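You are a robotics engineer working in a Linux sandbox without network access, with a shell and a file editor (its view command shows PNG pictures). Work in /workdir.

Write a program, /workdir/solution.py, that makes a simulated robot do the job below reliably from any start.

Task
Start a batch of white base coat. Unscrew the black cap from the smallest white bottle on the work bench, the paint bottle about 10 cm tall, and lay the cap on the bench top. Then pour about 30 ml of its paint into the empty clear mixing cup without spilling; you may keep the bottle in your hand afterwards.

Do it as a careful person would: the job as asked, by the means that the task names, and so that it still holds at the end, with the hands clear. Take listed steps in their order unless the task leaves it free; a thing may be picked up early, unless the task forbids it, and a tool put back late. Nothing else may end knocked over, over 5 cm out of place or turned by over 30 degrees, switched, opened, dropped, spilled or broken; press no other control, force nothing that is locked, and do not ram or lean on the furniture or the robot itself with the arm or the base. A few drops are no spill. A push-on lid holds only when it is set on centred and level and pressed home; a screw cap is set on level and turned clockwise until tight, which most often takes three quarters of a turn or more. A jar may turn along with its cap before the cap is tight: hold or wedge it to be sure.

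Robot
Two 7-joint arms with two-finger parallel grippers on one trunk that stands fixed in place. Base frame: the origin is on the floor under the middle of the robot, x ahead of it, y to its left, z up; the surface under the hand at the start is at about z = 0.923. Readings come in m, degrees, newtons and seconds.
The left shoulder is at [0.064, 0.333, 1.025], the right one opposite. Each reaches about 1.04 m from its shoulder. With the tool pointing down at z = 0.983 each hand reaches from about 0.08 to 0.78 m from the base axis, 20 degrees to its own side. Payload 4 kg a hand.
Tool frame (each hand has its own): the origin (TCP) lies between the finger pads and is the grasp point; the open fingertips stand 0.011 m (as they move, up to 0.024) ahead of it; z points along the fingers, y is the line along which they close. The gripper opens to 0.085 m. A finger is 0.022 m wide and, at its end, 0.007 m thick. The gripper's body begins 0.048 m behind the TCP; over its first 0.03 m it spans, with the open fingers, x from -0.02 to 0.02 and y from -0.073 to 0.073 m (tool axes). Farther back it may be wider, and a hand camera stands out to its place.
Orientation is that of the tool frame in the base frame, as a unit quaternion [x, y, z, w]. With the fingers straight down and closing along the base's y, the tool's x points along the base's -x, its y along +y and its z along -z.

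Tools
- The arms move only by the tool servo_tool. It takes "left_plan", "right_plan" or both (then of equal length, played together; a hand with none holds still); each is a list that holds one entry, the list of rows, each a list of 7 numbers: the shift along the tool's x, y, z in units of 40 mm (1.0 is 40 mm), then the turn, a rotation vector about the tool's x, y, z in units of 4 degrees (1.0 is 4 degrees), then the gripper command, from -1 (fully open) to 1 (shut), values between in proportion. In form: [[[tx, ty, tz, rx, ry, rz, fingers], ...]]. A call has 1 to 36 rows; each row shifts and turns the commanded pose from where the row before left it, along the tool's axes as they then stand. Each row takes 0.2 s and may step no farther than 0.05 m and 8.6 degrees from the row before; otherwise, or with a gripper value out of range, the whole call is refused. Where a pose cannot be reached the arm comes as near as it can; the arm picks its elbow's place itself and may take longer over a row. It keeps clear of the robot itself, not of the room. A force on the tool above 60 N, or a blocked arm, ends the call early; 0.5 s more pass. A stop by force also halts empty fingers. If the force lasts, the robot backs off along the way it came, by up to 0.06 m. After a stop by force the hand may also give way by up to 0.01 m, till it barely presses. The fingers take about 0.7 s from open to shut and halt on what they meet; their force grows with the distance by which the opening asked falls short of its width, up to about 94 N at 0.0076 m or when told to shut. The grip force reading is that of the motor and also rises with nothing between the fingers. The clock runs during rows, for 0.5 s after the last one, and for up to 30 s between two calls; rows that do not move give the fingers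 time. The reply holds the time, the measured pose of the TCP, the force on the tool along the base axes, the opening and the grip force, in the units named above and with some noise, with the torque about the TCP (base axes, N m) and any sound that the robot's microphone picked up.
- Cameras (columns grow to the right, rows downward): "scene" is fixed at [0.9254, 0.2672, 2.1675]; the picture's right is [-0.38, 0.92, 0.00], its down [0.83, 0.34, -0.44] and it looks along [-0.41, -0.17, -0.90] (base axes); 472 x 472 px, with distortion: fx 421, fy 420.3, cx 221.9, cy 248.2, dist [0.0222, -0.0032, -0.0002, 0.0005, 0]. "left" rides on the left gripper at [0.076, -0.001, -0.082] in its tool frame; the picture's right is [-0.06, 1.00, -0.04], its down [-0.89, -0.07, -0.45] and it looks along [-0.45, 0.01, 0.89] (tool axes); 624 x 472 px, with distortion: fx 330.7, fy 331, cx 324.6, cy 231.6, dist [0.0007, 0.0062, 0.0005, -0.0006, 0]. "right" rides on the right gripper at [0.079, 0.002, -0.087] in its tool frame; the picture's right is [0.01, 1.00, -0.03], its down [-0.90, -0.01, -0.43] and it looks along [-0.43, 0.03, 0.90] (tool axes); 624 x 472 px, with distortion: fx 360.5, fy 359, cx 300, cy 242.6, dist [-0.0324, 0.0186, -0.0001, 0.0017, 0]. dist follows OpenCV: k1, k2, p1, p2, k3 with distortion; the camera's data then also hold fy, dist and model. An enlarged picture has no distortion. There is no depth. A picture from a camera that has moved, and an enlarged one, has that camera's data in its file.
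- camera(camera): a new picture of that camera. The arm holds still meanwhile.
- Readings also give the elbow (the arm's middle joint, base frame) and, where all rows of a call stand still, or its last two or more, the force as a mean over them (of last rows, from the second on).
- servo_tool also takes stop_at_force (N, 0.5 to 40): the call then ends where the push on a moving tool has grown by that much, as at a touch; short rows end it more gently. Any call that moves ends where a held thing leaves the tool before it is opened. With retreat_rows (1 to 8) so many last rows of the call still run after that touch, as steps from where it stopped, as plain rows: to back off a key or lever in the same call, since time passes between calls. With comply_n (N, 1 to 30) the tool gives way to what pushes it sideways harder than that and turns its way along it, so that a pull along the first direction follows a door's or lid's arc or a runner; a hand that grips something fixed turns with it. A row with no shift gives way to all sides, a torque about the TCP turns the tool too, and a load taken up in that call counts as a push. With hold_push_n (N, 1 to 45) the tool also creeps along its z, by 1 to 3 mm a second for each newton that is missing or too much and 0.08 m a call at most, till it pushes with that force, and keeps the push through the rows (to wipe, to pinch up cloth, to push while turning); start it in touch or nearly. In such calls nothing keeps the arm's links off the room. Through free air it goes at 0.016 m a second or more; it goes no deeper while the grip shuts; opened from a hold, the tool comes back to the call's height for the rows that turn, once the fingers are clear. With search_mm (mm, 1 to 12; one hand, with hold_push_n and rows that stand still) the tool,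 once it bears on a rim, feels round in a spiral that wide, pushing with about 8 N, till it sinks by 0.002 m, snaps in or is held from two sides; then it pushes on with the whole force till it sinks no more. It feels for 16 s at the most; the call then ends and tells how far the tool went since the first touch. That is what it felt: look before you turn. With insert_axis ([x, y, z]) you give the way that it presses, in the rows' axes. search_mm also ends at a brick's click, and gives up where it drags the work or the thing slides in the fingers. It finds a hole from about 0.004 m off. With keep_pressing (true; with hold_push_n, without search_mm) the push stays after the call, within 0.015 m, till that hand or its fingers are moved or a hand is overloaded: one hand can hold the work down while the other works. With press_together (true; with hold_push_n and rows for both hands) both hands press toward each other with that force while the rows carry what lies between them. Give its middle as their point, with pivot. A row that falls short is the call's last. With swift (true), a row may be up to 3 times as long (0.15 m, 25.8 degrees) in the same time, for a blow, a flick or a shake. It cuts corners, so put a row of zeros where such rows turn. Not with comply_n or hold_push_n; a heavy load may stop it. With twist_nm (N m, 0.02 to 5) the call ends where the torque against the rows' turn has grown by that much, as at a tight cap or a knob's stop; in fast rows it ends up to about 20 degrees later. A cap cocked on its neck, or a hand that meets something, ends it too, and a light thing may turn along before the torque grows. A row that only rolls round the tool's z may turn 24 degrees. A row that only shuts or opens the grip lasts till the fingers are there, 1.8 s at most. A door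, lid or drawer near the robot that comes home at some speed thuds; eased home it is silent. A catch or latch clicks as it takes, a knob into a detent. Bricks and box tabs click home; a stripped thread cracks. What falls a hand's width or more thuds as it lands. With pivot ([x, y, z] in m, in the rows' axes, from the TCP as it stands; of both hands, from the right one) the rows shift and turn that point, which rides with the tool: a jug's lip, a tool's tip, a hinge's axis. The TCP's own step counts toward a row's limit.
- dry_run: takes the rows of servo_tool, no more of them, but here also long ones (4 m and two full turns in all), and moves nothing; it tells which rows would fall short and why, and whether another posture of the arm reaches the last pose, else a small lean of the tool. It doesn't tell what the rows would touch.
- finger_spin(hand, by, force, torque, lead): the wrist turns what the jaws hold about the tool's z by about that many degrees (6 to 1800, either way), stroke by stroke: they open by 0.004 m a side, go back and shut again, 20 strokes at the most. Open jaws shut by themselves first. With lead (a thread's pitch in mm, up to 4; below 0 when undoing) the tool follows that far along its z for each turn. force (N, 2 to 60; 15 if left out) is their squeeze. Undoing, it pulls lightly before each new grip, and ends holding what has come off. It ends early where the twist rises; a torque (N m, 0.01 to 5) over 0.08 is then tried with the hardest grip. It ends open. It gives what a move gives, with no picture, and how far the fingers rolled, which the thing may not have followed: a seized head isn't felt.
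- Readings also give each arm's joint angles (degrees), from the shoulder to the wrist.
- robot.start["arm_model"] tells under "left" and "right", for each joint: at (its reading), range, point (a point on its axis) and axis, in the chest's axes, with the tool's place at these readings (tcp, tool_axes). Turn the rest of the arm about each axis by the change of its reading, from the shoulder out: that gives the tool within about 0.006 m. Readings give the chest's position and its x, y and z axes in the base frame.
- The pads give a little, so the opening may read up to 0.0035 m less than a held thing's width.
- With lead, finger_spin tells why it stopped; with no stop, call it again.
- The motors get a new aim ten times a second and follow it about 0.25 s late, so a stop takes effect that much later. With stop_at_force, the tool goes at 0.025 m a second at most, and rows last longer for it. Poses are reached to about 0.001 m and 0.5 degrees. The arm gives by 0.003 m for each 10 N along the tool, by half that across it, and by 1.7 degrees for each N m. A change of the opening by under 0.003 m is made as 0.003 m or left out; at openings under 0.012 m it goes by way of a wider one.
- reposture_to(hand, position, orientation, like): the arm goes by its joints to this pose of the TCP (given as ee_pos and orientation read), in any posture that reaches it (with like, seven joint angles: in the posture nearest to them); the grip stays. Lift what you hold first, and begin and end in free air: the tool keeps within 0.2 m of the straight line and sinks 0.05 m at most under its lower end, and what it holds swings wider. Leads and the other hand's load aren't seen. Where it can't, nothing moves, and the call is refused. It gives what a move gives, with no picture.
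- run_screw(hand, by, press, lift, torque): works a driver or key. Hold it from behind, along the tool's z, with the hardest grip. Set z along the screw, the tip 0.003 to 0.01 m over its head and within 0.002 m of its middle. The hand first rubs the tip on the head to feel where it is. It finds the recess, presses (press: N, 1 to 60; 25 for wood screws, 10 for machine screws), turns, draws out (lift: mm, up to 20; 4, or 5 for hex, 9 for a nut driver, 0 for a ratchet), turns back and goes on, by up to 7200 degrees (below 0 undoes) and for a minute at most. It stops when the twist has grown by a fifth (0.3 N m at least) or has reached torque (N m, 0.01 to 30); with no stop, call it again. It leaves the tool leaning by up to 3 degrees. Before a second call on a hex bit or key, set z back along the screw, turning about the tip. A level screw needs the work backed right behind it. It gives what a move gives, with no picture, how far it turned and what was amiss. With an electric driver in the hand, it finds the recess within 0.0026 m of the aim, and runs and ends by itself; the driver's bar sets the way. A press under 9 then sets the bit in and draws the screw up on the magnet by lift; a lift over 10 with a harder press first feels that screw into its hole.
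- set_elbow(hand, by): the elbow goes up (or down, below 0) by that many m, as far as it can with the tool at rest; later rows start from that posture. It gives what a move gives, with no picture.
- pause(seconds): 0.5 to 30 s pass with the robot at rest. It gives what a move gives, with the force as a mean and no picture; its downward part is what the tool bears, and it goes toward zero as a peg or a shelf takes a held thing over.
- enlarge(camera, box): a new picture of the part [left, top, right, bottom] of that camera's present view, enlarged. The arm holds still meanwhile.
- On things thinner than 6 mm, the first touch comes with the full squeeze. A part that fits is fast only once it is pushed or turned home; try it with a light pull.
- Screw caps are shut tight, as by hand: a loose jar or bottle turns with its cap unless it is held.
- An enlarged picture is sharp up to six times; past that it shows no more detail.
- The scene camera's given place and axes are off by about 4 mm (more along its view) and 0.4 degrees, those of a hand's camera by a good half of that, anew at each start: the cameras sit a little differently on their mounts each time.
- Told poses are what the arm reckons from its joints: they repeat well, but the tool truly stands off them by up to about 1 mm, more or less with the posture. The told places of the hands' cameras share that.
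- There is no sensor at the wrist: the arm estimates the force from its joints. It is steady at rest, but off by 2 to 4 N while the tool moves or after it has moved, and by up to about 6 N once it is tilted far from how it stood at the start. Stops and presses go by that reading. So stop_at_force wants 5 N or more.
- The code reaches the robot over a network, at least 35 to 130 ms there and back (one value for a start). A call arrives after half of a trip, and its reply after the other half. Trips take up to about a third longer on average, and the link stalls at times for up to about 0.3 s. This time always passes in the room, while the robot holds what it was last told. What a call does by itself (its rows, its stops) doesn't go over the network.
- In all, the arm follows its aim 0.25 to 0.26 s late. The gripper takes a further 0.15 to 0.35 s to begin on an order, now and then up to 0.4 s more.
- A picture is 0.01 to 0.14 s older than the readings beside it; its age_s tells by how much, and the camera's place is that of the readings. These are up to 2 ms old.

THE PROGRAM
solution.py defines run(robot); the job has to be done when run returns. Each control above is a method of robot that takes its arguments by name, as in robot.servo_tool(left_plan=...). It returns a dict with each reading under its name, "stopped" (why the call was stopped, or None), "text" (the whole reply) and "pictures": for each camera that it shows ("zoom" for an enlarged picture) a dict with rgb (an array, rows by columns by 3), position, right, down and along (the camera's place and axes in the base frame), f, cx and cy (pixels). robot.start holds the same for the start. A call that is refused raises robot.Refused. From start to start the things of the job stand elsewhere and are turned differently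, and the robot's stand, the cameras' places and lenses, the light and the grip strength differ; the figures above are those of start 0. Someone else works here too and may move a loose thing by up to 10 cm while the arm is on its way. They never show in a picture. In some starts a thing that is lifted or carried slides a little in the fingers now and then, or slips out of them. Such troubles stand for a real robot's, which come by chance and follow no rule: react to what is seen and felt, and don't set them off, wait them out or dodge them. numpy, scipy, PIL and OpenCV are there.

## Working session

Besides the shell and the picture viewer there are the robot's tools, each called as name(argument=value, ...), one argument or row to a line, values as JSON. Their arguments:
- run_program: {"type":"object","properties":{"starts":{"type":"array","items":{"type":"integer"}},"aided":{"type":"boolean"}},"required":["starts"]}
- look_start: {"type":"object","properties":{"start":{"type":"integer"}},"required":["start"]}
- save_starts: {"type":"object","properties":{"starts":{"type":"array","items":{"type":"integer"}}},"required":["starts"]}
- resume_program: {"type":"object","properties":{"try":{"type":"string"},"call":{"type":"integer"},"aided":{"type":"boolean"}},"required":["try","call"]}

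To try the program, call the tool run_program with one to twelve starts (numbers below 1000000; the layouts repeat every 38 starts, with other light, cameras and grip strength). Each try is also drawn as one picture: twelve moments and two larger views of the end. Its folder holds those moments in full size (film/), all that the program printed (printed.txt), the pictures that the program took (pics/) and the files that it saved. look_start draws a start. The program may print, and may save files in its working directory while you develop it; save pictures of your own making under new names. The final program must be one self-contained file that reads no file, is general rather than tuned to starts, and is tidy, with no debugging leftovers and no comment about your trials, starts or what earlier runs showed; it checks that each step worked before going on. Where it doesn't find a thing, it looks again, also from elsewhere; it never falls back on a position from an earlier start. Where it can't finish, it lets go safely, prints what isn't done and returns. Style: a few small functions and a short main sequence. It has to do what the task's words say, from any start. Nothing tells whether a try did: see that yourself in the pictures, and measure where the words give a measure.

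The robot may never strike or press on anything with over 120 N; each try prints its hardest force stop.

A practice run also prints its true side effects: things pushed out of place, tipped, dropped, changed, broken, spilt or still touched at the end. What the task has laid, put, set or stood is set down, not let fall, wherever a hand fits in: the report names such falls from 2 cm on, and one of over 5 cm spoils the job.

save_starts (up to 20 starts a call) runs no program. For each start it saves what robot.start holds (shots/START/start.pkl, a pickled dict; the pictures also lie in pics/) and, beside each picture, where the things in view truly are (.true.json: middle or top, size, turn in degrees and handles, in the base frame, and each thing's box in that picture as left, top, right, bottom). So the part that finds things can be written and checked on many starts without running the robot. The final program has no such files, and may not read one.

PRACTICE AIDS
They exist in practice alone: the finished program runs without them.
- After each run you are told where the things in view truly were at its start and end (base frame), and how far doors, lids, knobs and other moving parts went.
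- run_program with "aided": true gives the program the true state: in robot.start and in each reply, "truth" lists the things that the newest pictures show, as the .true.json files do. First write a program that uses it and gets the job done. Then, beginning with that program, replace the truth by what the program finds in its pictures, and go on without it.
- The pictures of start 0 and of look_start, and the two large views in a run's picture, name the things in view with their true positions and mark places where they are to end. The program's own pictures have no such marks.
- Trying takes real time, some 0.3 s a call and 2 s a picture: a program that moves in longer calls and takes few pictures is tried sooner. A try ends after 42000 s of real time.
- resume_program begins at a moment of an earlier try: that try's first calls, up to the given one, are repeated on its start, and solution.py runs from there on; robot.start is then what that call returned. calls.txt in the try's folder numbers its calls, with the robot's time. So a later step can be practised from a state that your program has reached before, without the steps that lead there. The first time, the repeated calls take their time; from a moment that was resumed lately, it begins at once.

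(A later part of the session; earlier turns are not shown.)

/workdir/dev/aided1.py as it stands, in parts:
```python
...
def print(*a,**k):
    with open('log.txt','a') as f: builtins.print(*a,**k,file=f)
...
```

run_program(
  starts=[828687,109623,573240,819150,350165,510303,690211,107390,885138,320045,396392,947609],
)

```text
start 828687: the program ran to its end; ended at 263 s after 129 calls; force stops 0; side effects: none; picture: runs/045_start828687/film.png
truly, at the start (base frame, m): white paint bottle middle [0.748, 0.022, 0.963], turned 33.0 degrees; work bench top top [0.592, 0.036, 0.914], turned -93.0 degrees; mixing cup middle [0.333, 0.083, 0.955], turned 179.0 degrees; bottle cap middle [0.55, 0.061, 1.073], turned -58.0 degrees; bottle cap middle [0.577, 0.262, 1.11], turned -100.0 degrees; gloss clear bottle middle [0.55, 0.061, 0.997], turned -58.0 degrees; reducer bottle middle [0.577, 0.262, 1.016], turned -100.0 degrees; paper slip middle [0.534, -0.22, 0.917], its own corners [[0.507, -0.208, 0.916], [0.538, -0.25, 0.916], [0.56, -0.233, 0.916], [0.529, -0.191, 0.916]], 100% lying open; cup lid middle [0.534, -0.22, 0.917], turned -93.0 degrees; bottle cap middle [0.664, 0.323, 1.006], turned -133.0 degrees; nitrile glove middle [0.557, -0.379, 0.925]
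truly, at the end (base frame, m): white paint bottle middle [0.337, 0.072, 1.25], turned 1.0 degrees; work bench top top [0.592, 0.036, 0.914], turned -93.0 degrees; mixing cup middle [0.333, 0.083, 0.955], turned 179.0 degrees; bottle cap middle [0.55, 0.061, 1.073], turned -58.0 degrees; reducer bottle middle [0.577, 0.262, 1.016], turned -100.0 degrees; bottle cap middle [0.577, 0.262, 1.11], turned -100.0 degrees; sanding pad middle [0.584, 0.393, 0.916], turned -87.0 degrees; gloss clear bottle middle [0.55, 0.061, 0.997], turned -58.0 degrees; bottle cap middle [0.42, -0.02, 0.923], turned -17.0 degrees; bottle cap middle [0.664, 0.323, 1.006], turned -133.0 degrees; candy paint bottle middle [0.664, 0.323, 0.963], turned -133.0 degrees
Done: the cap lies on the bench and the cup holds 30 ml.

start 109623: the program ran to its end; ended at 248 s after 131 calls; force stops 0; side effects: none; picture: runs/045_start109623/film.png
truly, at the start (base frame, m): white paint bottle middle [0.385, -0.031, 0.976], turned -12.0 degrees; work bench top top [0.6, 0.08, 0.927], turned -90.0 degrees; mixing cup middle [0.4, -0.128, 0.969], turned 121.0 degrees; bottle cap middle [0.385, -0.031, 1.019], turned -12.0 degrees; bottle cap middle [0.565, 0.088, 1.086], turned -64.0 degrees; gloss clear bottle middle [0.565, 0.088, 1.01], turned -64.0 degrees; bottle cap middle [0.577, 0.305, 1.123], turned -99.0 degrees; reducer bottle middle [0.577, 0.305, 1.029], turned -99.0 degrees; paper slip middle [0.555, -0.179, 0.93], its own corners [[0.527, -0.168, 0.93], [0.56, -0.208, 0.93], [0.582, -0.19, 0.93], [0.549, -0.15, 0.93]], 100% lying open; cup lid middle [0.555, -0.179, 0.931], turned -90.0 degrees; nitrile glove middle [0.586, -0.336, 0.938]; bottle cap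 middle [0.651, 0.347, 1.019], turned -110.0 degrees
truly, at the end (base frame, m): white paint bottle middle [0.403, -0.121, 1.265], turned -54.0 degrees; work bench top top [0.6, 0.08, 0.927], turned -90.0 degrees; mixing cup middle [0.4, -0.128, 0.969], turned 121.0 degrees; nitrile glove middle [0.586, -0.336, 0.938]; paper slip middle [0.555, -0.179, 0.93], its own corners [[0.527, -0.168, 0.93], [0.56, -0.208, 0.93], [0.582, -0.19, 0.93], [0.549, -0.15, 0.93]], 100% lying open; cup lid middle [0.555, -0.179, 0.931], turned -90.0 degrees; bottle cap middle [0.565, 0.088, 1.086], turned -64.0 degrees; bottle cap middle [0.354, 0.048, 0.936], turned 139.0 degrees; gloss clear bottle middle [0.565, 0.088, 1.01], turned -64.0 degrees; tracing pad middle [0.56, -0.609, 0.962], turned -82.0 degrees; plastic bag middle [0.334, -0.684, 0.961]; sketch pad middle [0.567, -0.62, 0.973], turned -84.0 degrees; wrapped panel pack middle [0.558, -0.608, 0.943], turned -84.0 degrees; stir stick middle [0.65, -0.623, 0.981], turned -94.0 degrees
Done: the cap lies on the bench and the cup holds 29 ml.

start 573240: the program ran to its end; ended at 253 s after 131 calls; force stops 0; side effects: none; picture: runs/045_start573240/film.png
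truly, at the start (base frame, m): white paint bottle middle [0.402, -0.209, 0.96], turned 111.0 degrees; work bench top top [0.603, 0.113, 0.912], turned -94.0 degrees; mixing cup middle [0.676, 0.098, 0.953], turned -124.0 degrees; bottle cap middle [0.402, -0.209, 1.004], turned 111.0 degrees; bottle cap middle [0.576, 0.146, 1.071], turned -81.0 degrees; gloss clear bottle middle [0.576, 0.146, 0.995], turned -81.0 degrees; nitrile glove middle [0.567, -0.302, 0.923]; bottle cap middle [0.573, 0.346, 1.108], turned -46.0 degrees; paper slip middle [0.544, -0.144, 0.915], its own corners [[0.517, -0.131, 0.914], [0.548, -0.173, 0.914], [0.571, -0.156, 0.914], [0.54, -0.114, 0.914]], 100% lying open; cup lid middle [0.544, -0.144, 0.915], turned -94.0 degrees; reducer bottle middle [0.573, 0.346, 1.013], turned -46.0 degrees; tracing pad middle [0.525, -0.576, 0.949], turned -86.0 degrees; sketch pad middle [0.532, -0.586, 0.96], turned -87.0 degrees; wrapped panel pack middle [0.524, -0.572, 0.929], turned -87.0 degrees; plastic bag middle [0.296, -0.636, 0.946]
truly, at the end (base frame, m): white paint bottle middle [0.682, 0.088, 1.24], turned 101.0 degrees; work bench top top [0.603, 0.113, 0.912], turned -94.0 degrees; mixing cup middle [0.676, 0.098, 0.953], turned -124.0 degrees; bottle cap middle [0.663, 0.381, 1.004], turned -165.0 degrees; bottle cap middle [0.573, 0.346, 1.108], turned -46.0 degrees; candy paint bottle middle [0.663, 0.381, 0.96], turned -165.0 degrees; reducer bottle middle [0.573, 0.346, 1.013], turned -46.0 degrees; bottle cap middle [0.576, 0.146, 1.071], turned -81.0 degrees; sanding pad middle [0.62, 0.474, 0.914], turned -27.0 degrees; paper towel middle [0.84, 0.468, 0.923], its own corners [[0.741, 0.527, 0.919], [0.77, 0.388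, 0.916], [0.938, 0.404, 0.912], [0.906, 0.553, 0.912]], 82% lying open; gloss clear bottle middle [0.576, 0.146, 0.995], turned -81.0 degrees; cotton swab middle [0.839, 0.189, 0.914], turned 7.0 degrees; light towel middle [0.605, 0.707, 0.919], its own corners [[0.452, 0.795, 0.914], [0.577, 0.565, 0.914], [0.772, 0.625, 0.914], [0.662, 0.852, 0.924]], 52% lying open; paper slip middle [0.544, -0.144, 0.915], its own corners [[0.517, -0.131, 0.914], [0.548, -0.173, 0.914], [0.571, -0.156, 0.914], [0.54, -0.114, 0.914]], 100% lying open; cup lid middle [0.544, -0.144, 0.915], turned -94.0 degrees
truly, parts that move: left glasses arm turns from 86 (shut) to 0 (open) degrees: -0 at the start, -0 to -0 on the way, -0 at the end
Done: the cap lies on the bench and the cup holds 29 ml.

start 819150: the program ran to its end; ended at 233 s after 131 calls; force stops 0; side effects: none; picture: runs/045_start819150/film.png
truly, at the start (base frame, m): white paint bottle middle [0.62, -0.195, 0.959], turned 101.0 degrees; work bench top top [0.58, 0.08, 0.911], turned -91.0 degrees; mixing cup middle [0.387, 0.181, 0.952], turned 110.0 degrees; bottle cap middle [0.541, 0.101, 1.07], turned -46.0 degrees; gloss clear bottle middle [0.541, 0.101, 0.994], turned -46.0 degrees; bottle cap middle [0.559, 0.314, 1.107], turned -142.0 degrees; reducer bottle middle [0.559, 0.314, 1.012], turned -142.0 degrees; bottle cap middle [0.62, -0.195, 1.003], turned 101.0 degrees; paper slip middle [0.531, -0.179, 0.914], its own corners [[0.504, -0.167, 0.913], [0.536, -0.207, 0.913], [0.558, -0.19, 0.913], [0.526, -0.15, 0.913]], 100% lying open; cup lid middle [0.531, -0.178, 0.914], turned -91.0 degrees; nitrile glove middle [0.56, -0.336, 0.922]; bottle cap middle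 [0.646, 0.365, 1.003], turned -163.0 degrees
truly, at the end (base frame, m): white paint bottle middle [0.381, 0.186, 1.241], turned 151.0 degrees; work bench top top [0.58, 0.08, 0.911], turned -91.0 degrees; mixing cup middle [0.387, 0.181, 0.952], turned 110.0 degrees; bottle cap middle [0.381, -0.099, 0.919], turned -19.0 degrees; gloss clear bottle middle [0.541, 0.101, 0.994], turned -46.0 degrees; bottle cap middle [0.541, 0.101, 1.07], turned -46.0 degrees; paper slip middle [0.531, -0.179, 0.914], its own corners [[0.504, -0.167, 0.913], [0.536, -0.207, 0.913], [0.558, -0.19, 0.913], [0.526, -0.15, 0.913]], 100% lying open; cup lid middle [0.531, -0.178, 0.914], turned -91.0 degrees; bottle cap middle [0.559, 0.314, 1.107], turned -142.0 degrees; reducer bottle middle [0.559, 0.314, 1.012], turned -142.0 degrees; nitrile glove middle [0.56, -0.336, 0.922]; bottle cap middle [0.646, 0.365, 1.003], turned -163.0 degrees; candy paint bottle middle [0.646, 0.365, 0.959], turned -163.0 degrees; sanding pad middle [0.538, 0.431, 0.913], turned -65.0 degrees
Done: the cap lies on the bench and the cup holds 30 ml.

start 350165: the program ran to its end; ended at 245 s after 128 calls; force stops 0; side effects: none; picture: runs/045_start350165/film.png
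truly, at the start (base frame, m): white paint bottle middle [0.792, -0.135, 0.964], turned 22.0 degrees; work bench top top [0.554, 0.12, 0.916], turned -91.0 degrees; mixing cup middle [0.673, 0.092, 0.957], turned -58.0 degrees; bottle cap middle [0.515, 0.136, 1.075], turned -103.0 degrees; gloss clear bottle middle [0.515, 0.136, 0.999], turned -103.0 degrees; bottle cap middle [0.543, 0.348, 1.112], turned -121.0 degrees; paper slip middle [0.505, -0.139, 0.919], its own corners [[0.478, -0.127, 0.918], [0.511, -0.168, 0.918], [0.532, -0.15, 0.918], [0.5, -0.11, 0.918]], 100% lying open; cup lid middle [0.505, -0.139, 0.919], turned -91.0 degrees; nitrile glove middle [0.535, -0.296, 0.927]; reducer bottle middle [0.543, 0.348, 1.017], turned -121.0 degrees; bottle cap middle [0.606, 0.391, 1.008], turned -84.0 degrees
truly, at the end (base frame, m): white paint bottle middle [0.675, 0.101, 1.25], turned 61.0 degrees; work bench top top [0.554, 0.12, 0.916], turned -91.0 degrees; mixing cup middle [0.673, 0.092, 0.957], turned -58.0 degrees; paper slip middle [0.505, -0.139, 0.919], its own corners [[0.478, -0.127, 0.918], [0.511, -0.168, 0.918], [0.532, -0.15, 0.918], [0.5, -0.11, 0.918]], 100% lying open; cup lid middle [0.505, -0.139, 0.919], turned -91.0 degrees; bottle cap middle [0.421, -0.08, 0.924], turned -98.0 degrees; bottle cap middle [0.515, 0.136, 1.075], turned -103.0 degrees; nitrile glove middle [0.73, -0.283, 0.927]; nitrile glove middle [0.535, -0.296, 0.927]; gloss clear bottle middle [0.515, 0.136, 0.999], turned -103.0 degrees; bottle cap middle [0.543, 0.348, 1.112], turned -121.0 degrees; cotton swab middle [0.715, 0.193, 0.918], turned 17.0 degrees; reducer bottle middle [0.543, 0.348, 1.017], turned -121.0 degrees; masking film roll middle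 [0.772, -0.44, 0.925], turned -23.0 degrees; candy paint bottle middle [0.606, 0.391, 0.964], turned -84.0 degrees
Done: the cap lies on the bench and the cup holds 30 ml.

start 510303: the program ran to its end; ended at 249 s after 132 calls; force stops 0; side effects: none; picture: runs/045_start510303/film.png
truly, at the start (base frame, m): white paint bottle middle [0.433, 0.042, 0.971], turned -40.0 degrees; work bench top top [0.648, -0.088, 0.923], turned 94.0 degrees; mixing cup middle [0.817, -0.081, 0.964], turned -95.0 degrees; bottle cap middle [0.433, 0.042, 1.015], turned -40.0 degrees; cotton swab middle [0.416, -0.185, 0.925], turned 165.0 degrees; nitrile glove middle [0.44, 0.299, 0.934]; bottle cap middle [0.681, -0.092, 1.082], turned 108.0 degrees; gloss clear bottle middle [0.681, -0.092, 1.006], turned 108.0 degrees; bottle cap middle [0.697, -0.304, 1.119], turned 58.0 degrees; masking film roll middle [0.384, 0.451, 0.933], turned 162.0 degrees; bottle cap middle [0.618, -0.374, 1.015], turned 78.0 degrees; reducer bottle middle [0.697, -0.304, 1.024], turned 58.0 degrees; paper slip middle [0.675, 0.173, 0.926], its own corners [[0.703, 0.164, 0.925], [0.668, 0.202, 0.925], [0.647, 0.182, 0.925], [0.683, 0.145, 0.925]], 100% lying open; cup lid middle [0.675, 0.173, 0.926], turned 94.0 degrees; nitrile glove middle [0.633, 0.328, 0.934]; candy paint bottle middle [0.618, -0.374, 0.971], turned 78.0 degrees
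truly, at the end (base frame, m): white paint bottle middle [0.824, -0.074, 1.256], turned -28.0 degrees; work bench top top [0.648, -0.088, 0.923], turned 94.0 degrees; mixing cup middle [0.817, -0.081, 0.964], turned -95.0 degrees; bottle cap middle [0.697, -0.304, 1.119], turned 58.0 degrees; bottle cap middle [0.618, -0.374, 1.015], turned 78.0 degrees; reducer bottle middle [0.697, -0.304, 1.024], turned 58.0 degrees; candy paint bottle middle [0.618, -0.374, 0.971], turned 78.0 degrees; bottle cap middle [0.681, -0.092, 1.082], turned 108.0 degrees; gloss clear bottle middle [0.681, -0.092, 1.006], turned 108.0 degrees; sanding pad middle [0.673, -0.456, 0.925], turned 176.0 degrees; cotton swab middle [0.416, -0.185, 0.925], turned 165.0 degrees; paper towel middle [0.457, -0.47, 0.934], its own corners [[0.562, -0.516, 0.93], [0.517, -0.382, 0.927], [0.351, -0.418, 0.924], [0.401, -0.562, 0.923]], 82% lying open; right glasses arm middle [0.461, -0.569, 0.929], turned to -0.0 degrees (shut 84.0, open 0.0); bottle cap middle [0.36, -0.02, 0.931], turned 170.0 degrees; reading glasses middle [0.476, -0.658, 0.938], turned 52.0 degrees; paper slip middle [0.675, 0.173, 0.926], its own corners [[0.703, 0.164, 0.925], [0.668, 0.202, 0.925], [0.647, 0.182, 0.925], [0.683, 0.145, 0.925]], 100% lying open
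truly, parts that move: right glasses arm turns from 84 (shut) to 0 (open) degrees: -0 at the start, -0 to -0 on the way, -0 at the end
Done: the cap lies on the bench and the cup holds 31 ml.

start 690211: the program ran to its end; ended at 242 s after 128 calls; force stops 0; side effects: none; picture: runs/045_start690211/film.png
truly, at the start (base frame, m): white paint bottle middle [0.366, -0.123, 0.978], turned -50.0 degrees; work bench top top [0.586, 0.112, 0.93], turned -91.0 degrees; mixing cup middle [0.361, -0.028, 0.971], turned -29.0 degrees; bottle cap middle [0.55, 0.142, 1.089], turned -149.0 degrees; bottle cap middle [0.366, -0.123, 1.022], turned -50.0 degrees; gloss clear bottle middle [0.55, 0.142, 1.013], turned -149.0 degrees; bottle cap middle [0.556, 0.355, 1.126], turned -123.0 degrees; nitrile glove middle [0.567, -0.304, 0.941]; paper slip middle [0.537, -0.146, 0.933], its own corners [[0.51, -0.135, 0.932], [0.543, -0.175, 0.932], [0.565, -0.157, 0.932], [0.532, -0.117, 0.932]], 100% lying open; cup lid middle [0.537, -0.146, 0.933], turned -91.0 degrees; reducer bottle middle [0.556, 0.355, 1.031], turned -123.0 degrees; tracing pad middle [0.538, -0.575, 0.964], turned -82.0 degrees; sketch pad middle [0.545, -0.586, 0.973], turned -84.0 degrees; plastic bag middle [0.311, -0.649, 0.964]; wrapped panel pack middle [0.535, -0.575, 0.945], turned -85.0 degrees
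truly, at the end (base frame, m): white paint bottle middle [0.356, -0.013, 1.246], turned -91.0 degrees; work bench top top [0.586, 0.112, 0.93], turned -91.0 degrees; mixing cup middle [0.361, -0.028, 0.971], turned -29.0 degrees; paper slip middle [0.537, -0.146, 0.933], its own corners [[0.51, -0.135, 0.932], [0.543, -0.175, 0.932], [0.565, -0.157, 0.932], [0.532, -0.117, 0.932]], 100% lying open; cup lid middle [0.537, -0.146, 0.933], turned -91.0 degrees; nitrile glove middle [0.567, -0.304, 0.941]; bottle cap middle [0.55, 0.142, 1.089], turned -149.0 degrees; bottle cap middle [0.301, 0.1, 0.938], turned 65.0 degrees; gloss clear bottle middle [0.55, 0.142, 1.013], turned -149.0 degrees; tracing pad middle [0.538, -0.575, 0.964], turned -82.0 degrees; sketch pad middle [0.545, -0.586, 0.973], turned -84.0 degrees; wrapped panel pack middle [0.535, -0.575, 0.945], turned -85.0 degrees; plastic bag middle [0.311, -0.649, 0.964]; nitrile glove middle [0.762, -0.29, 0.941]; bottle cap middle [0.556, 0.355, 1.126], turned -123.0 degrees
Done: the cap lies on the bench and the cup holds 29 ml.

start 107390: the program ran to its end; ended at 254 s after 128 calls; force stops 0; side effects: none; picture: runs/045_start107390/film.png
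truly, at the start (base frame, m): white paint bottle middle [0.636, 0.061, 0.969], turned 167.0 degrees; work bench top top [0.699, 0.154, 0.92], turned -93.0 degrees; mixing cup middle [0.808, -0.044, 0.961], turned 149.0 degrees; bottle cap middle [0.656, 0.165, 1.079], turned -100.0 degrees; bottle cap middle [0.636, 0.061, 1.012], turned 167.0 degrees; gloss clear bottle middle [0.656, 0.165, 1.003], turned -100.0 degrees; paper slip middle [0.641, -0.103, 0.923], its own corners [[0.615, -0.091, 0.922], [0.646, -0.132, 0.922], [0.668, -0.115, 0.922], [0.637, -0.074, 0.922]], 100% lying open; cup lid middle [0.641, -0.103, 0.923], turned -93.0 degrees; bottle cap middle [0.669, 0.385, 1.116], turned -103.0 degrees; nitrile glove middle [0.665, -0.261, 0.931]; reducer bottle middle [0.669, 0.385, 1.022], turned -103.0 degrees
truly, at the end (base frame, m): white paint bottle middle [0.808, -0.053, 1.253], turned 40.0 degrees; work bench top top [0.699, 0.154, 0.92], turned -93.0 degrees; mixing cup middle [0.808, -0.044, 0.961], turned 149.0 degrees; gloss clear bottle middle [0.656, 0.165, 1.003], turned -100.0 degrees; paper slip middle [0.641, -0.103, 0.923], its own corners [[0.615, -0.091, 0.922], [0.646, -0.132, 0.922], [0.668, -0.115, 0.922], [0.637, -0.074, 0.922]], 100% lying open; cup lid middle [0.641, -0.103, 0.923], turned -93.0 degrees; bottle cap middle [0.656, 0.165, 1.079], turned -100.0 degrees; bottle cap middle [0.487, 0.07, 0.929], turned 59.0 degrees; nitrile glove middle [0.665, -0.261, 0.931]; reducer bottle middle [0.669, 0.385, 1.022], turned -103.0 degrees; nitrile glove middle [0.861, -0.255, 0.932]; bottle cap middle [0.669, 0.385, 1.116], turned -103.0 degrees; bottle cap middle [0.76, 0.417, 1.012], turned -118.0 degrees; candy paint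 bottle middle [0.76, 0.417, 0.969], turned -118.0 degrees; cotton swab middle [0.946, 0.313, 0.922], turned -25.0 degrees
Done: the cap lies on the bench and the cup holds 30 ml.

start 885138: the program ran to its end; ended at 248 s after 128 calls; force stops 0; side effects: none; picture: runs/045_start885138/film.png
truly, at the start (base frame, m): white paint bottle middle [0.73, -0.064, 0.974], turned -25.0 degrees; work bench top top [0.584, 0.114, 0.926], turned -95.0 degrees; mixing cup middle [0.389, -0.029, 0.967], turned 23.0 degrees; bottle cap middle [0.555, 0.146, 1.084], turned -138.0 degrees; gloss clear bottle middle [0.555, 0.146, 1.008], turned -138.0 degrees; bottle cap middle [0.569, 0.341, 1.121], turned -143.0 degrees; paper slip middle [0.519, -0.141, 0.929], its own corners [[0.492, -0.127, 0.928], [0.522, -0.17, 0.928], [0.545, -0.154, 0.928], [0.515, -0.111, 0.928]], 100% lying open; cup lid middle [0.519, -0.141, 0.929], turned -95.0 degrees; reducer bottle middle [0.569, 0.341, 1.027], turned -143.0 degrees; nitrile glove middle [0.538, -0.3, 0.936]; bottle cap middle [0.73, -0.064, 1.017], turned -25.0 degrees
truly, at the end (base frame, m): white paint bottle middle [0.391, -0.019, 1.261], turned 20.0 degrees; work bench top top [0.584, 0.114, 0.926], turned -95.0 degrees; mixing cup middle [0.389, -0.029, 0.967], turned 23.0 degrees; paper slip middle [0.519, -0.141, 0.929], its own corners [[0.492, -0.127, 0.928], [0.522, -0.17, 0.928], [0.545, -0.154, 0.928], [0.515, -0.111, 0.928]], 100% lying open; cup lid middle [0.519, -0.141, 0.929], turned -95.0 degrees; nitrile glove middle [0.538, -0.3, 0.936]; bottle cap middle [0.555, 0.146, 1.084], turned -138.0 degrees; bottle cap middle [0.3, 0.08, 0.934], turned -152.0 degrees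; gloss clear bottle middle [0.555, 0.146, 1.008], turned -138.0 degrees; tracing pad middle [0.491, -0.575, 0.964], turned -87.0 degrees; nitrile glove middle [0.734, -0.299, 0.937]; wrapped panel pack middle [0.489, -0.568, 0.943], turned -89.0 degrees; sketch pad middle [0.497, -0.585, 0.974], turned -89.0 degrees; bottle cap middle [0.569, 0.341, 1.121], turned -143.0 degrees; plastic bag middle [0.26, -0.627, 0.959]; stir stick middle [0.581, -0.597, 0.983], turned -99.0 degrees
Done: the cap lies on the bench and the cup holds 30 ml.

start 320045: the program ran to its end; ended at 242 s after 131 calls; force stops 0; side effects: none; picture: runs/045_start320045/film.png
truly, at the start (base frame, m): white paint bottle middle [0.416, -0.096, 0.974], turned -45.0 degrees; work bench top top [0.57, 0.159, 0.925], turned -87.0 degrees; mixing cup middle [0.298, 0.012, 0.966], turned -9.0 degrees; bottle cap middle [0.543, 0.174, 1.084], turned -47.0 degrees; bottle cap middle [0.416, -0.096, 1.017], turned -45.0 degrees; gloss clear bottle middle [0.543, 0.174, 1.008], turned -47.0 degrees; bottle cap middle [0.53, 0.401, 1.121], turned -57.0 degrees; paper slip middle [0.541, -0.102, 0.928], its own corners [[0.513, -0.093, 0.927], [0.548, -0.131, 0.927], [0.569, -0.111, 0.927], [0.533, -0.074, 0.927]], 100% lying open; cup lid middle [0.541, -0.102, 0.928], turned -87.0 degrees; nitrile glove middle [0.582, -0.257, 0.936]; reducer bottle middle [0.53, 0.401, 1.027], turned -57.0 degrees
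truly, at the end (base frame, m): white paint bottle middle [0.304, 0.021, 1.26], turned -38.0 degrees; work bench top top [0.57, 0.159, 0.925], turned -87.0 degrees; mixing cup middle [0.298, 0.012, 0.966], turned -9.0 degrees; bottle cap middle [0.42, 0.001, 0.934], turned 177.0 degrees; paper slip middle [0.541, -0.102, 0.928], its own corners [[0.513, -0.093, 0.927], [0.548, -0.131, 0.927], [0.569, -0.111, 0.927], [0.533, -0.074, 0.927]], 100% lying open; cup lid middle [0.541, -0.102, 0.928], turned -87.0 degrees; nitrile glove middle [0.582, -0.257, 0.936]; bottle cap middle [0.543, 0.174, 1.084], turned -47.0 degrees; gloss clear bottle middle [0.543, 0.174, 1.008], turned -47.0 degrees; tracing pad middle [0.572, -0.535, 0.959], turned -79.0 degrees; plastic bag middle [0.352, -0.62, 0.959]; wrapped panel pack middle [0.57, -0.53, 0.941], turned -81.0 degrees; sketch pad middle [0.579, -0.544, 0.97], turned -81.0 degrees
Done: the cap lies on the bench and the cup holds 30 ml.

start 396392: the program ran to its end; ended at 252 s after 131 calls; force stops 0; side effects: none; picture: runs/045_start396392/film.png
truly, at the start (base frame, m): white paint bottle middle [0.484, 0.157, 0.96], turned -4.0 degrees; work bench top top [0.595, -0.103, 0.912], turned 96.0 degrees; mixing cup middle [0.78, -0.119, 0.953], turned -142.0 degrees; bottle cap middle [0.484, 0.157, 1.004], turned -4.0 degrees; nitrile glove middle [0.368, 0.273, 0.923]; bottle cap middle [0.632, -0.131, 1.071], turned 144.0 degrees; gloss clear bottle middle [0.632, -0.131, 0.995], turned 144.0 degrees; masking film roll middle [0.305, 0.422, 0.92], turned 164.0 degrees; cotton swab middle [0.452, -0.301, 0.914], turned 115.0 degrees; nitrile glove middle [0.559, 0.312, 0.923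]; bottle cap middle [0.656, -0.342, 1.108], turned 95.0 degrees; paper slip middle [0.609, 0.159, 0.915], its own corners [[0.638, 0.152, 0.914], [0.6, 0.187, 0.914], [0.581, 0.167, 0.914], [0.618, 0.131, 0.914]], 100% lying open; cup lid middle [0.609, 0.159, 0.915], turned 96.0 degrees; bottle cap middle [0.582, -0.397, 1.004], turned 136.0 degrees; reducer bottle middle [0.656, -0.342, 1.013], turned 95.0 degrees
truly, at the end (base frame, m): white paint bottle middle [0.783, -0.127, 1.245], turned -48.0 degrees; work bench top top [0.595, -0.103, 0.912], turned 96.0 degrees; mixing cup middle [0.78, -0.119, 0.953], turned -142.0 degrees; paper slip middle [0.609, 0.159, 0.915], its own corners [[0.638, 0.152, 0.914], [0.6, 0.187, 0.914], [0.581, 0.167, 0.914], [0.618, 0.131, 0.914]], 100% lying open; cup lid middle [0.609, 0.159, 0.915], turned 96.0 degrees; bottle cap middle [0.632, -0.131, 1.071], turned 144.0 degrees; gloss clear bottle middle [0.632, -0.131, 0.995], turned 144.0 degrees; nitrile glove middle [0.559, 0.312, 0.923]; bottle cap middle [0.419, 0.101, 0.92], turned -56.0 degrees; reducer bottle middle [0.656, -0.342, 1.013], turned 95.0 degrees; nitrile glove middle [0.368, 0.273, 0.923]
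truly, parts that move: right glasses arm turns from 84 (shut) to 0 (open) degrees: -0 at the start, -0 to -0 on the way, -0 at the end
Done: the cap lies on the bench and the cup holds 29 ml.

start 947609: the program ran to its end; ended at 255 s after 131 calls; force stops 0; side effects: none; picture: runs/045_start947609/film.png
truly, at the start (base frame, m): white paint bottle middle [0.405, 0.021, 0.966], turned 15.0 degrees; work bench top top [0.552, 0.131, 0.917], turned -89.0 degrees; mixing cup middle [0.396, 0.212, 0.959], turned -10.0 degrees; bottle cap middle [0.405, 0.021, 1.009], turned 15.0 degrees; bottle cap middle [0.52, 0.141, 1.076], turned -31.0 degrees; bottle cap middle [0.514, 0.361, 1.113], turned -123.0 degrees; gloss clear bottle middle [0.52, 0.141, 1.0], turned -31.0 degrees; paper slip middle [0.514, -0.129, 0.92], its own corners [[0.486, -0.119, 0.92], [0.52, -0.158, 0.92], [0.541, -0.139, 0.92], [0.507, -0.1, 0.92]], 100% lying open; reducer bottle middle [0.514, 0.361, 1.019], turned -123.0 degrees; cup lid middle [0.514, -0.129, 0.921], turned -89.0 degrees; nitrile glove middle [0.55, -0.285, 0.928]; bottle cap middle [0.588, 0.403, 1.009], turned -60.0 degrees; candy paint bottle middle [0.588, 0.403, 0.966], turned -60.0 degrees
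truly, at the end (base frame, m): white paint bottle middle [0.386, 0.205, 1.25], turned 3.0 degrees; work bench top top [0.552, 0.131, 0.917], turned -89.0 degrees; mixing cup middle [0.396, 0.212, 0.959], turned -10.0 degrees; bottle cap middle [0.52, 0.141, 1.076], turned -31.0 degrees; reducer bottle middle [0.514, 0.361, 1.019], turned -123.0 degrees; bottle cap middle [0.514, 0.361, 1.113], turned -123.0 degrees; gloss clear bottle middle [0.52, 0.141, 1.0], turned -31.0 degrees; bottle cap middle [0.588, 0.403, 1.009], turned -60.0 degrees; sanding pad middle [0.547, 0.507, 0.919], turned -69.0 degrees; candy paint bottle middle [0.588, 0.403, 0.966], turned -60.0 degrees; bottle cap middle [0.473, -0.009, 0.926], turned -18.0 degrees; light towel middle [0.506, 0.724, 0.924], its own corners [[0.347, 0.799, 0.919], [0.49, 0.58, 0.919], [0.679, 0.655, 0.919], [0.552, 0.873, 0.929]], 52% lying open; cotton swab middle [0.704, 0.231, 0.919], turned 4.0 degrees
Done: the cap lies on the bench and the cup holds 29 ml.
```

```bash
cd /workdir && cat dev/lastzoom.py && python3 dev/lastzoom.py 045 dev/z045.png && for d in runs/045_*; do echo "== $d"; cat $d/printed.txt; done
```

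```text
import sys,glob,cv2,numpy as np
ims=[]
for d in sorted(glob.glob('/workdir/runs/%s_*'%sys.argv[1]),key=lambda s:int(s.split('start')[1])):
    z=sorted(glob.glob(d+'/pics/*_zoom.png'))
    im=cv2.imread(z[-1]) if z else np.zeros((400,400,3),np.uint8)
    s=400/max(im.shape[:2]); im=cv2.resize(im,None,fx=s,fy=s,interpolation=cv2.INTER_AREA)
    c=np.zeros((400,400,3),np.uint8); c[:im.shape[0],:im.shape[1]]=im
    cv2.putText(c,d.split('start')[1],(5,25),0,0.8,(0,0,255),2); ims.append(c)
n=3 if len(ims)<=6 else 4
while len(ims)%n: ims.append(np.zeros_like(ims[0]))
cv2.imwrite(sys.argv[2],np.vstack([np.hstack(ims[i:i+n]) for i in range(0,len(ims),n)]))
== runs/045_start107390
Done: the cap lies on the bench and the cup holds 30 ml.
== runs/045_start109623
Done: the cap lies on the bench and the cup holds 29 ml.
== runs/045_start320045
Done: the cap lies on the bench and the cup holds 30 ml.
== runs/045_start350165
Done: the cap lies on the bench and the cup holds 30 ml.
== runs/045_start396392
Done: the cap lies on the bench and the cup holds 29 ml.
== runs/045_start510303
Done: the cap lies on the bench and the cup holds 31 ml.
== runs/045_start573240
Done: the cap lies on the bench and the cup holds 29 ml.
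== runs/045_start690211
Done: the cap lies on the bench and the cup holds 29 ml.
== runs/045_start819150
Done: the cap lies on the bench and the cup holds 30 ml.
== runs/045_start828687
Done: the cap lies on the bench and the cup holds 30 ml.
== runs/045_start885138
Done: the cap lies on the bench and the cup holds 30 ml.
== runs/045_start947609
Done: the cap lies on the bench and the cup holds 29 ml.
```

View /workdir/dev/z045.png

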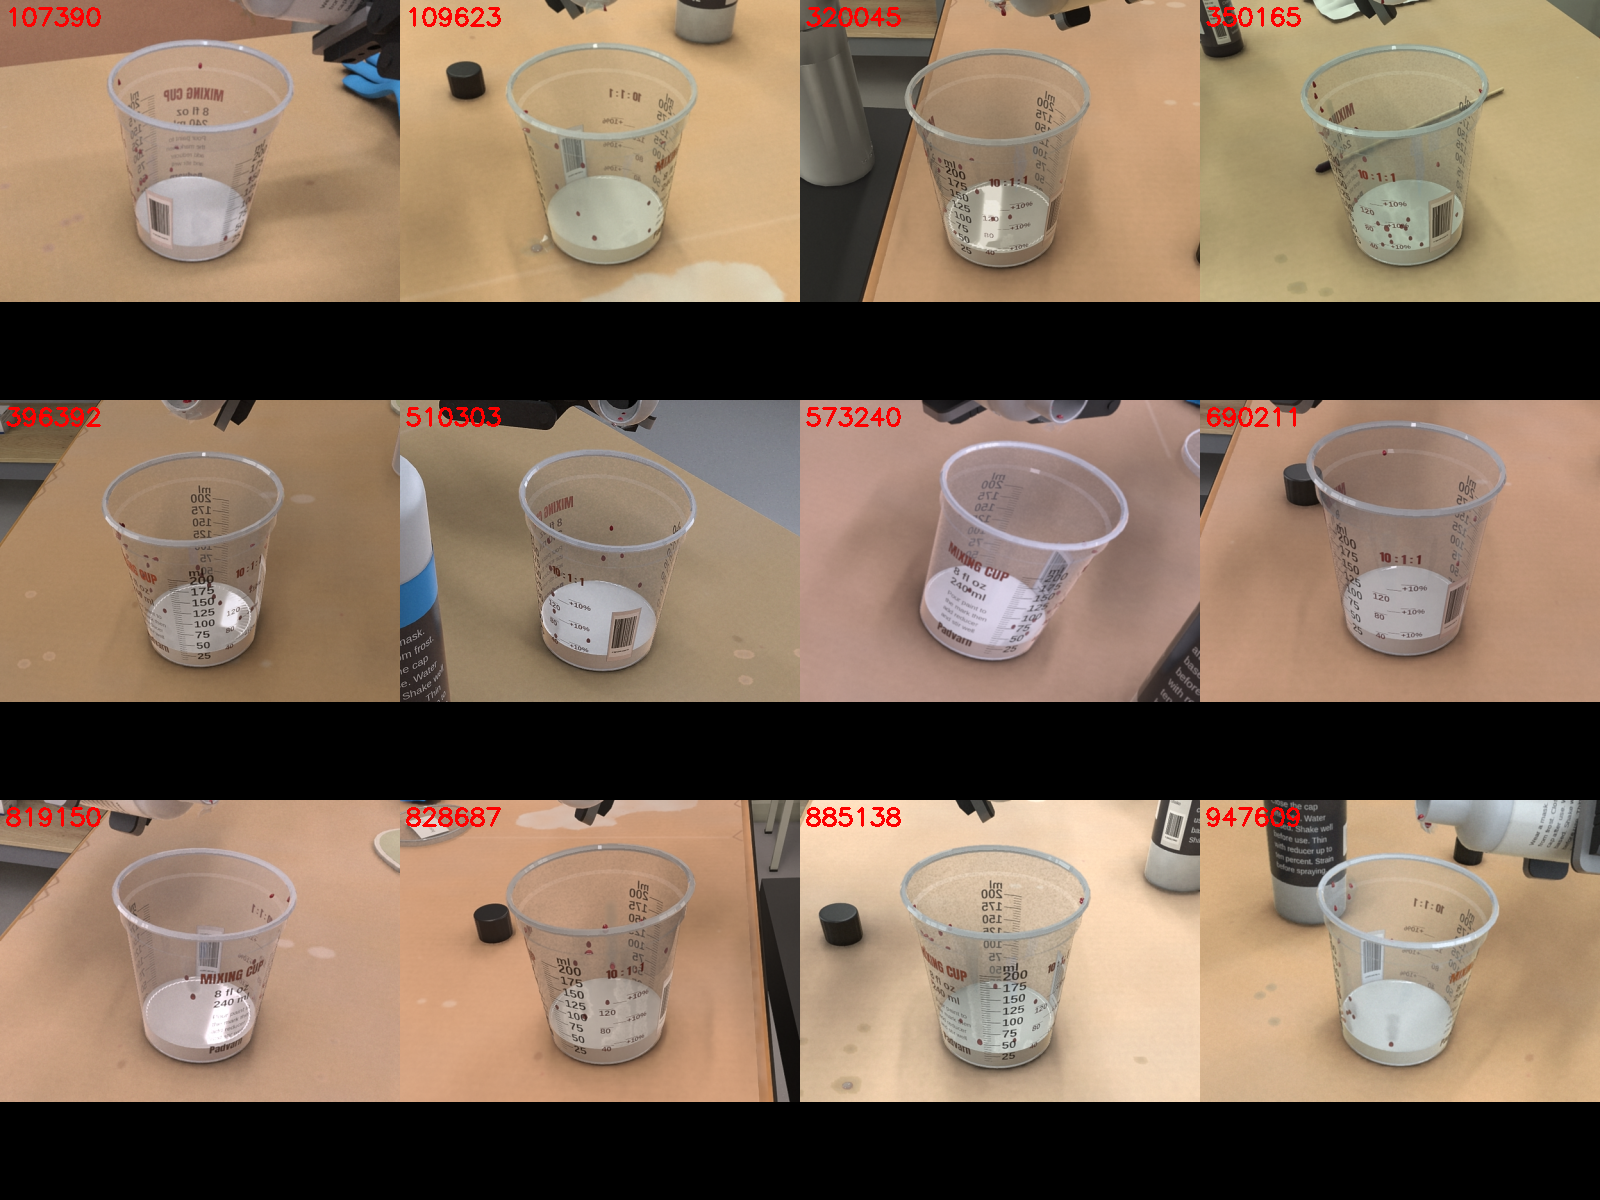

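View /workdir/runs/045_start573240/film.png

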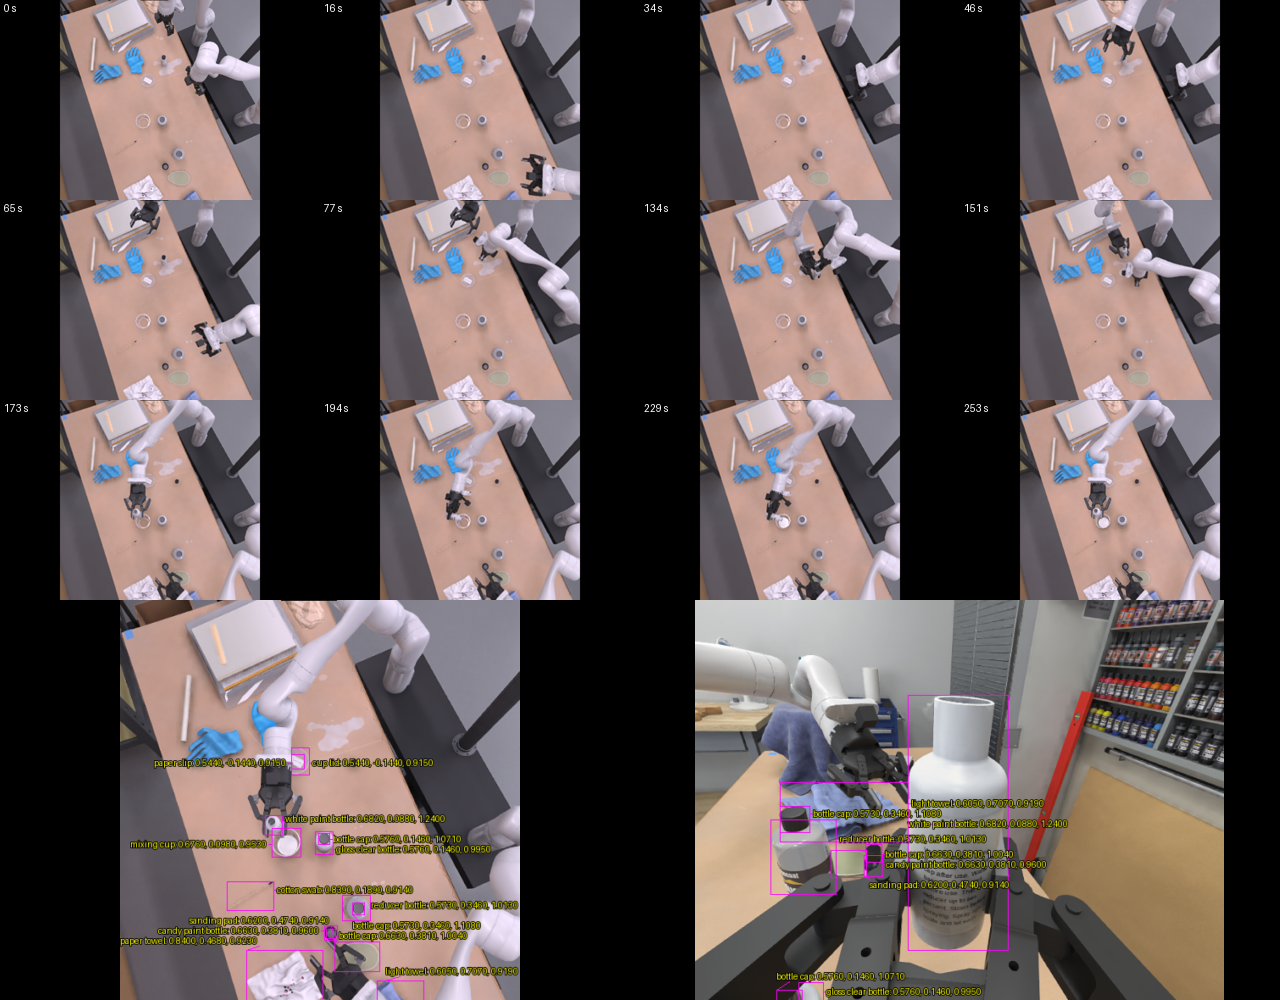

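```bash
cd /workdir && python3 - <<'E'
import glob,cv2,numpy as np
out=[]
for s,(x0,y0) in (('885138',(0.35,0.62)),('396392',(0.32,0.62))):
    z=sorted(glob.glob(f'runs/045_start{s}/pics/*_zoom.png'))[-1]
    im=cv2.imread(z); h,w=im.shape[:2]; print(z,im.shape)
    c=im[int(y0*h):int((y0+0.32)*h),int(x0*w):int((x0+0.36)*w)]
    out.append(cv2.resize(c,(800,540),interpolation=cv2.INTER_CUBIC))
cv2.imwrite('dev/scale045.png',np.hstack(out))
E
```

```text
runs/045_start885138/pics/152_zoom.png (471, 624, 3)
runs/045_start396392/pics/152_zoom.png (471, 624, 3)
```

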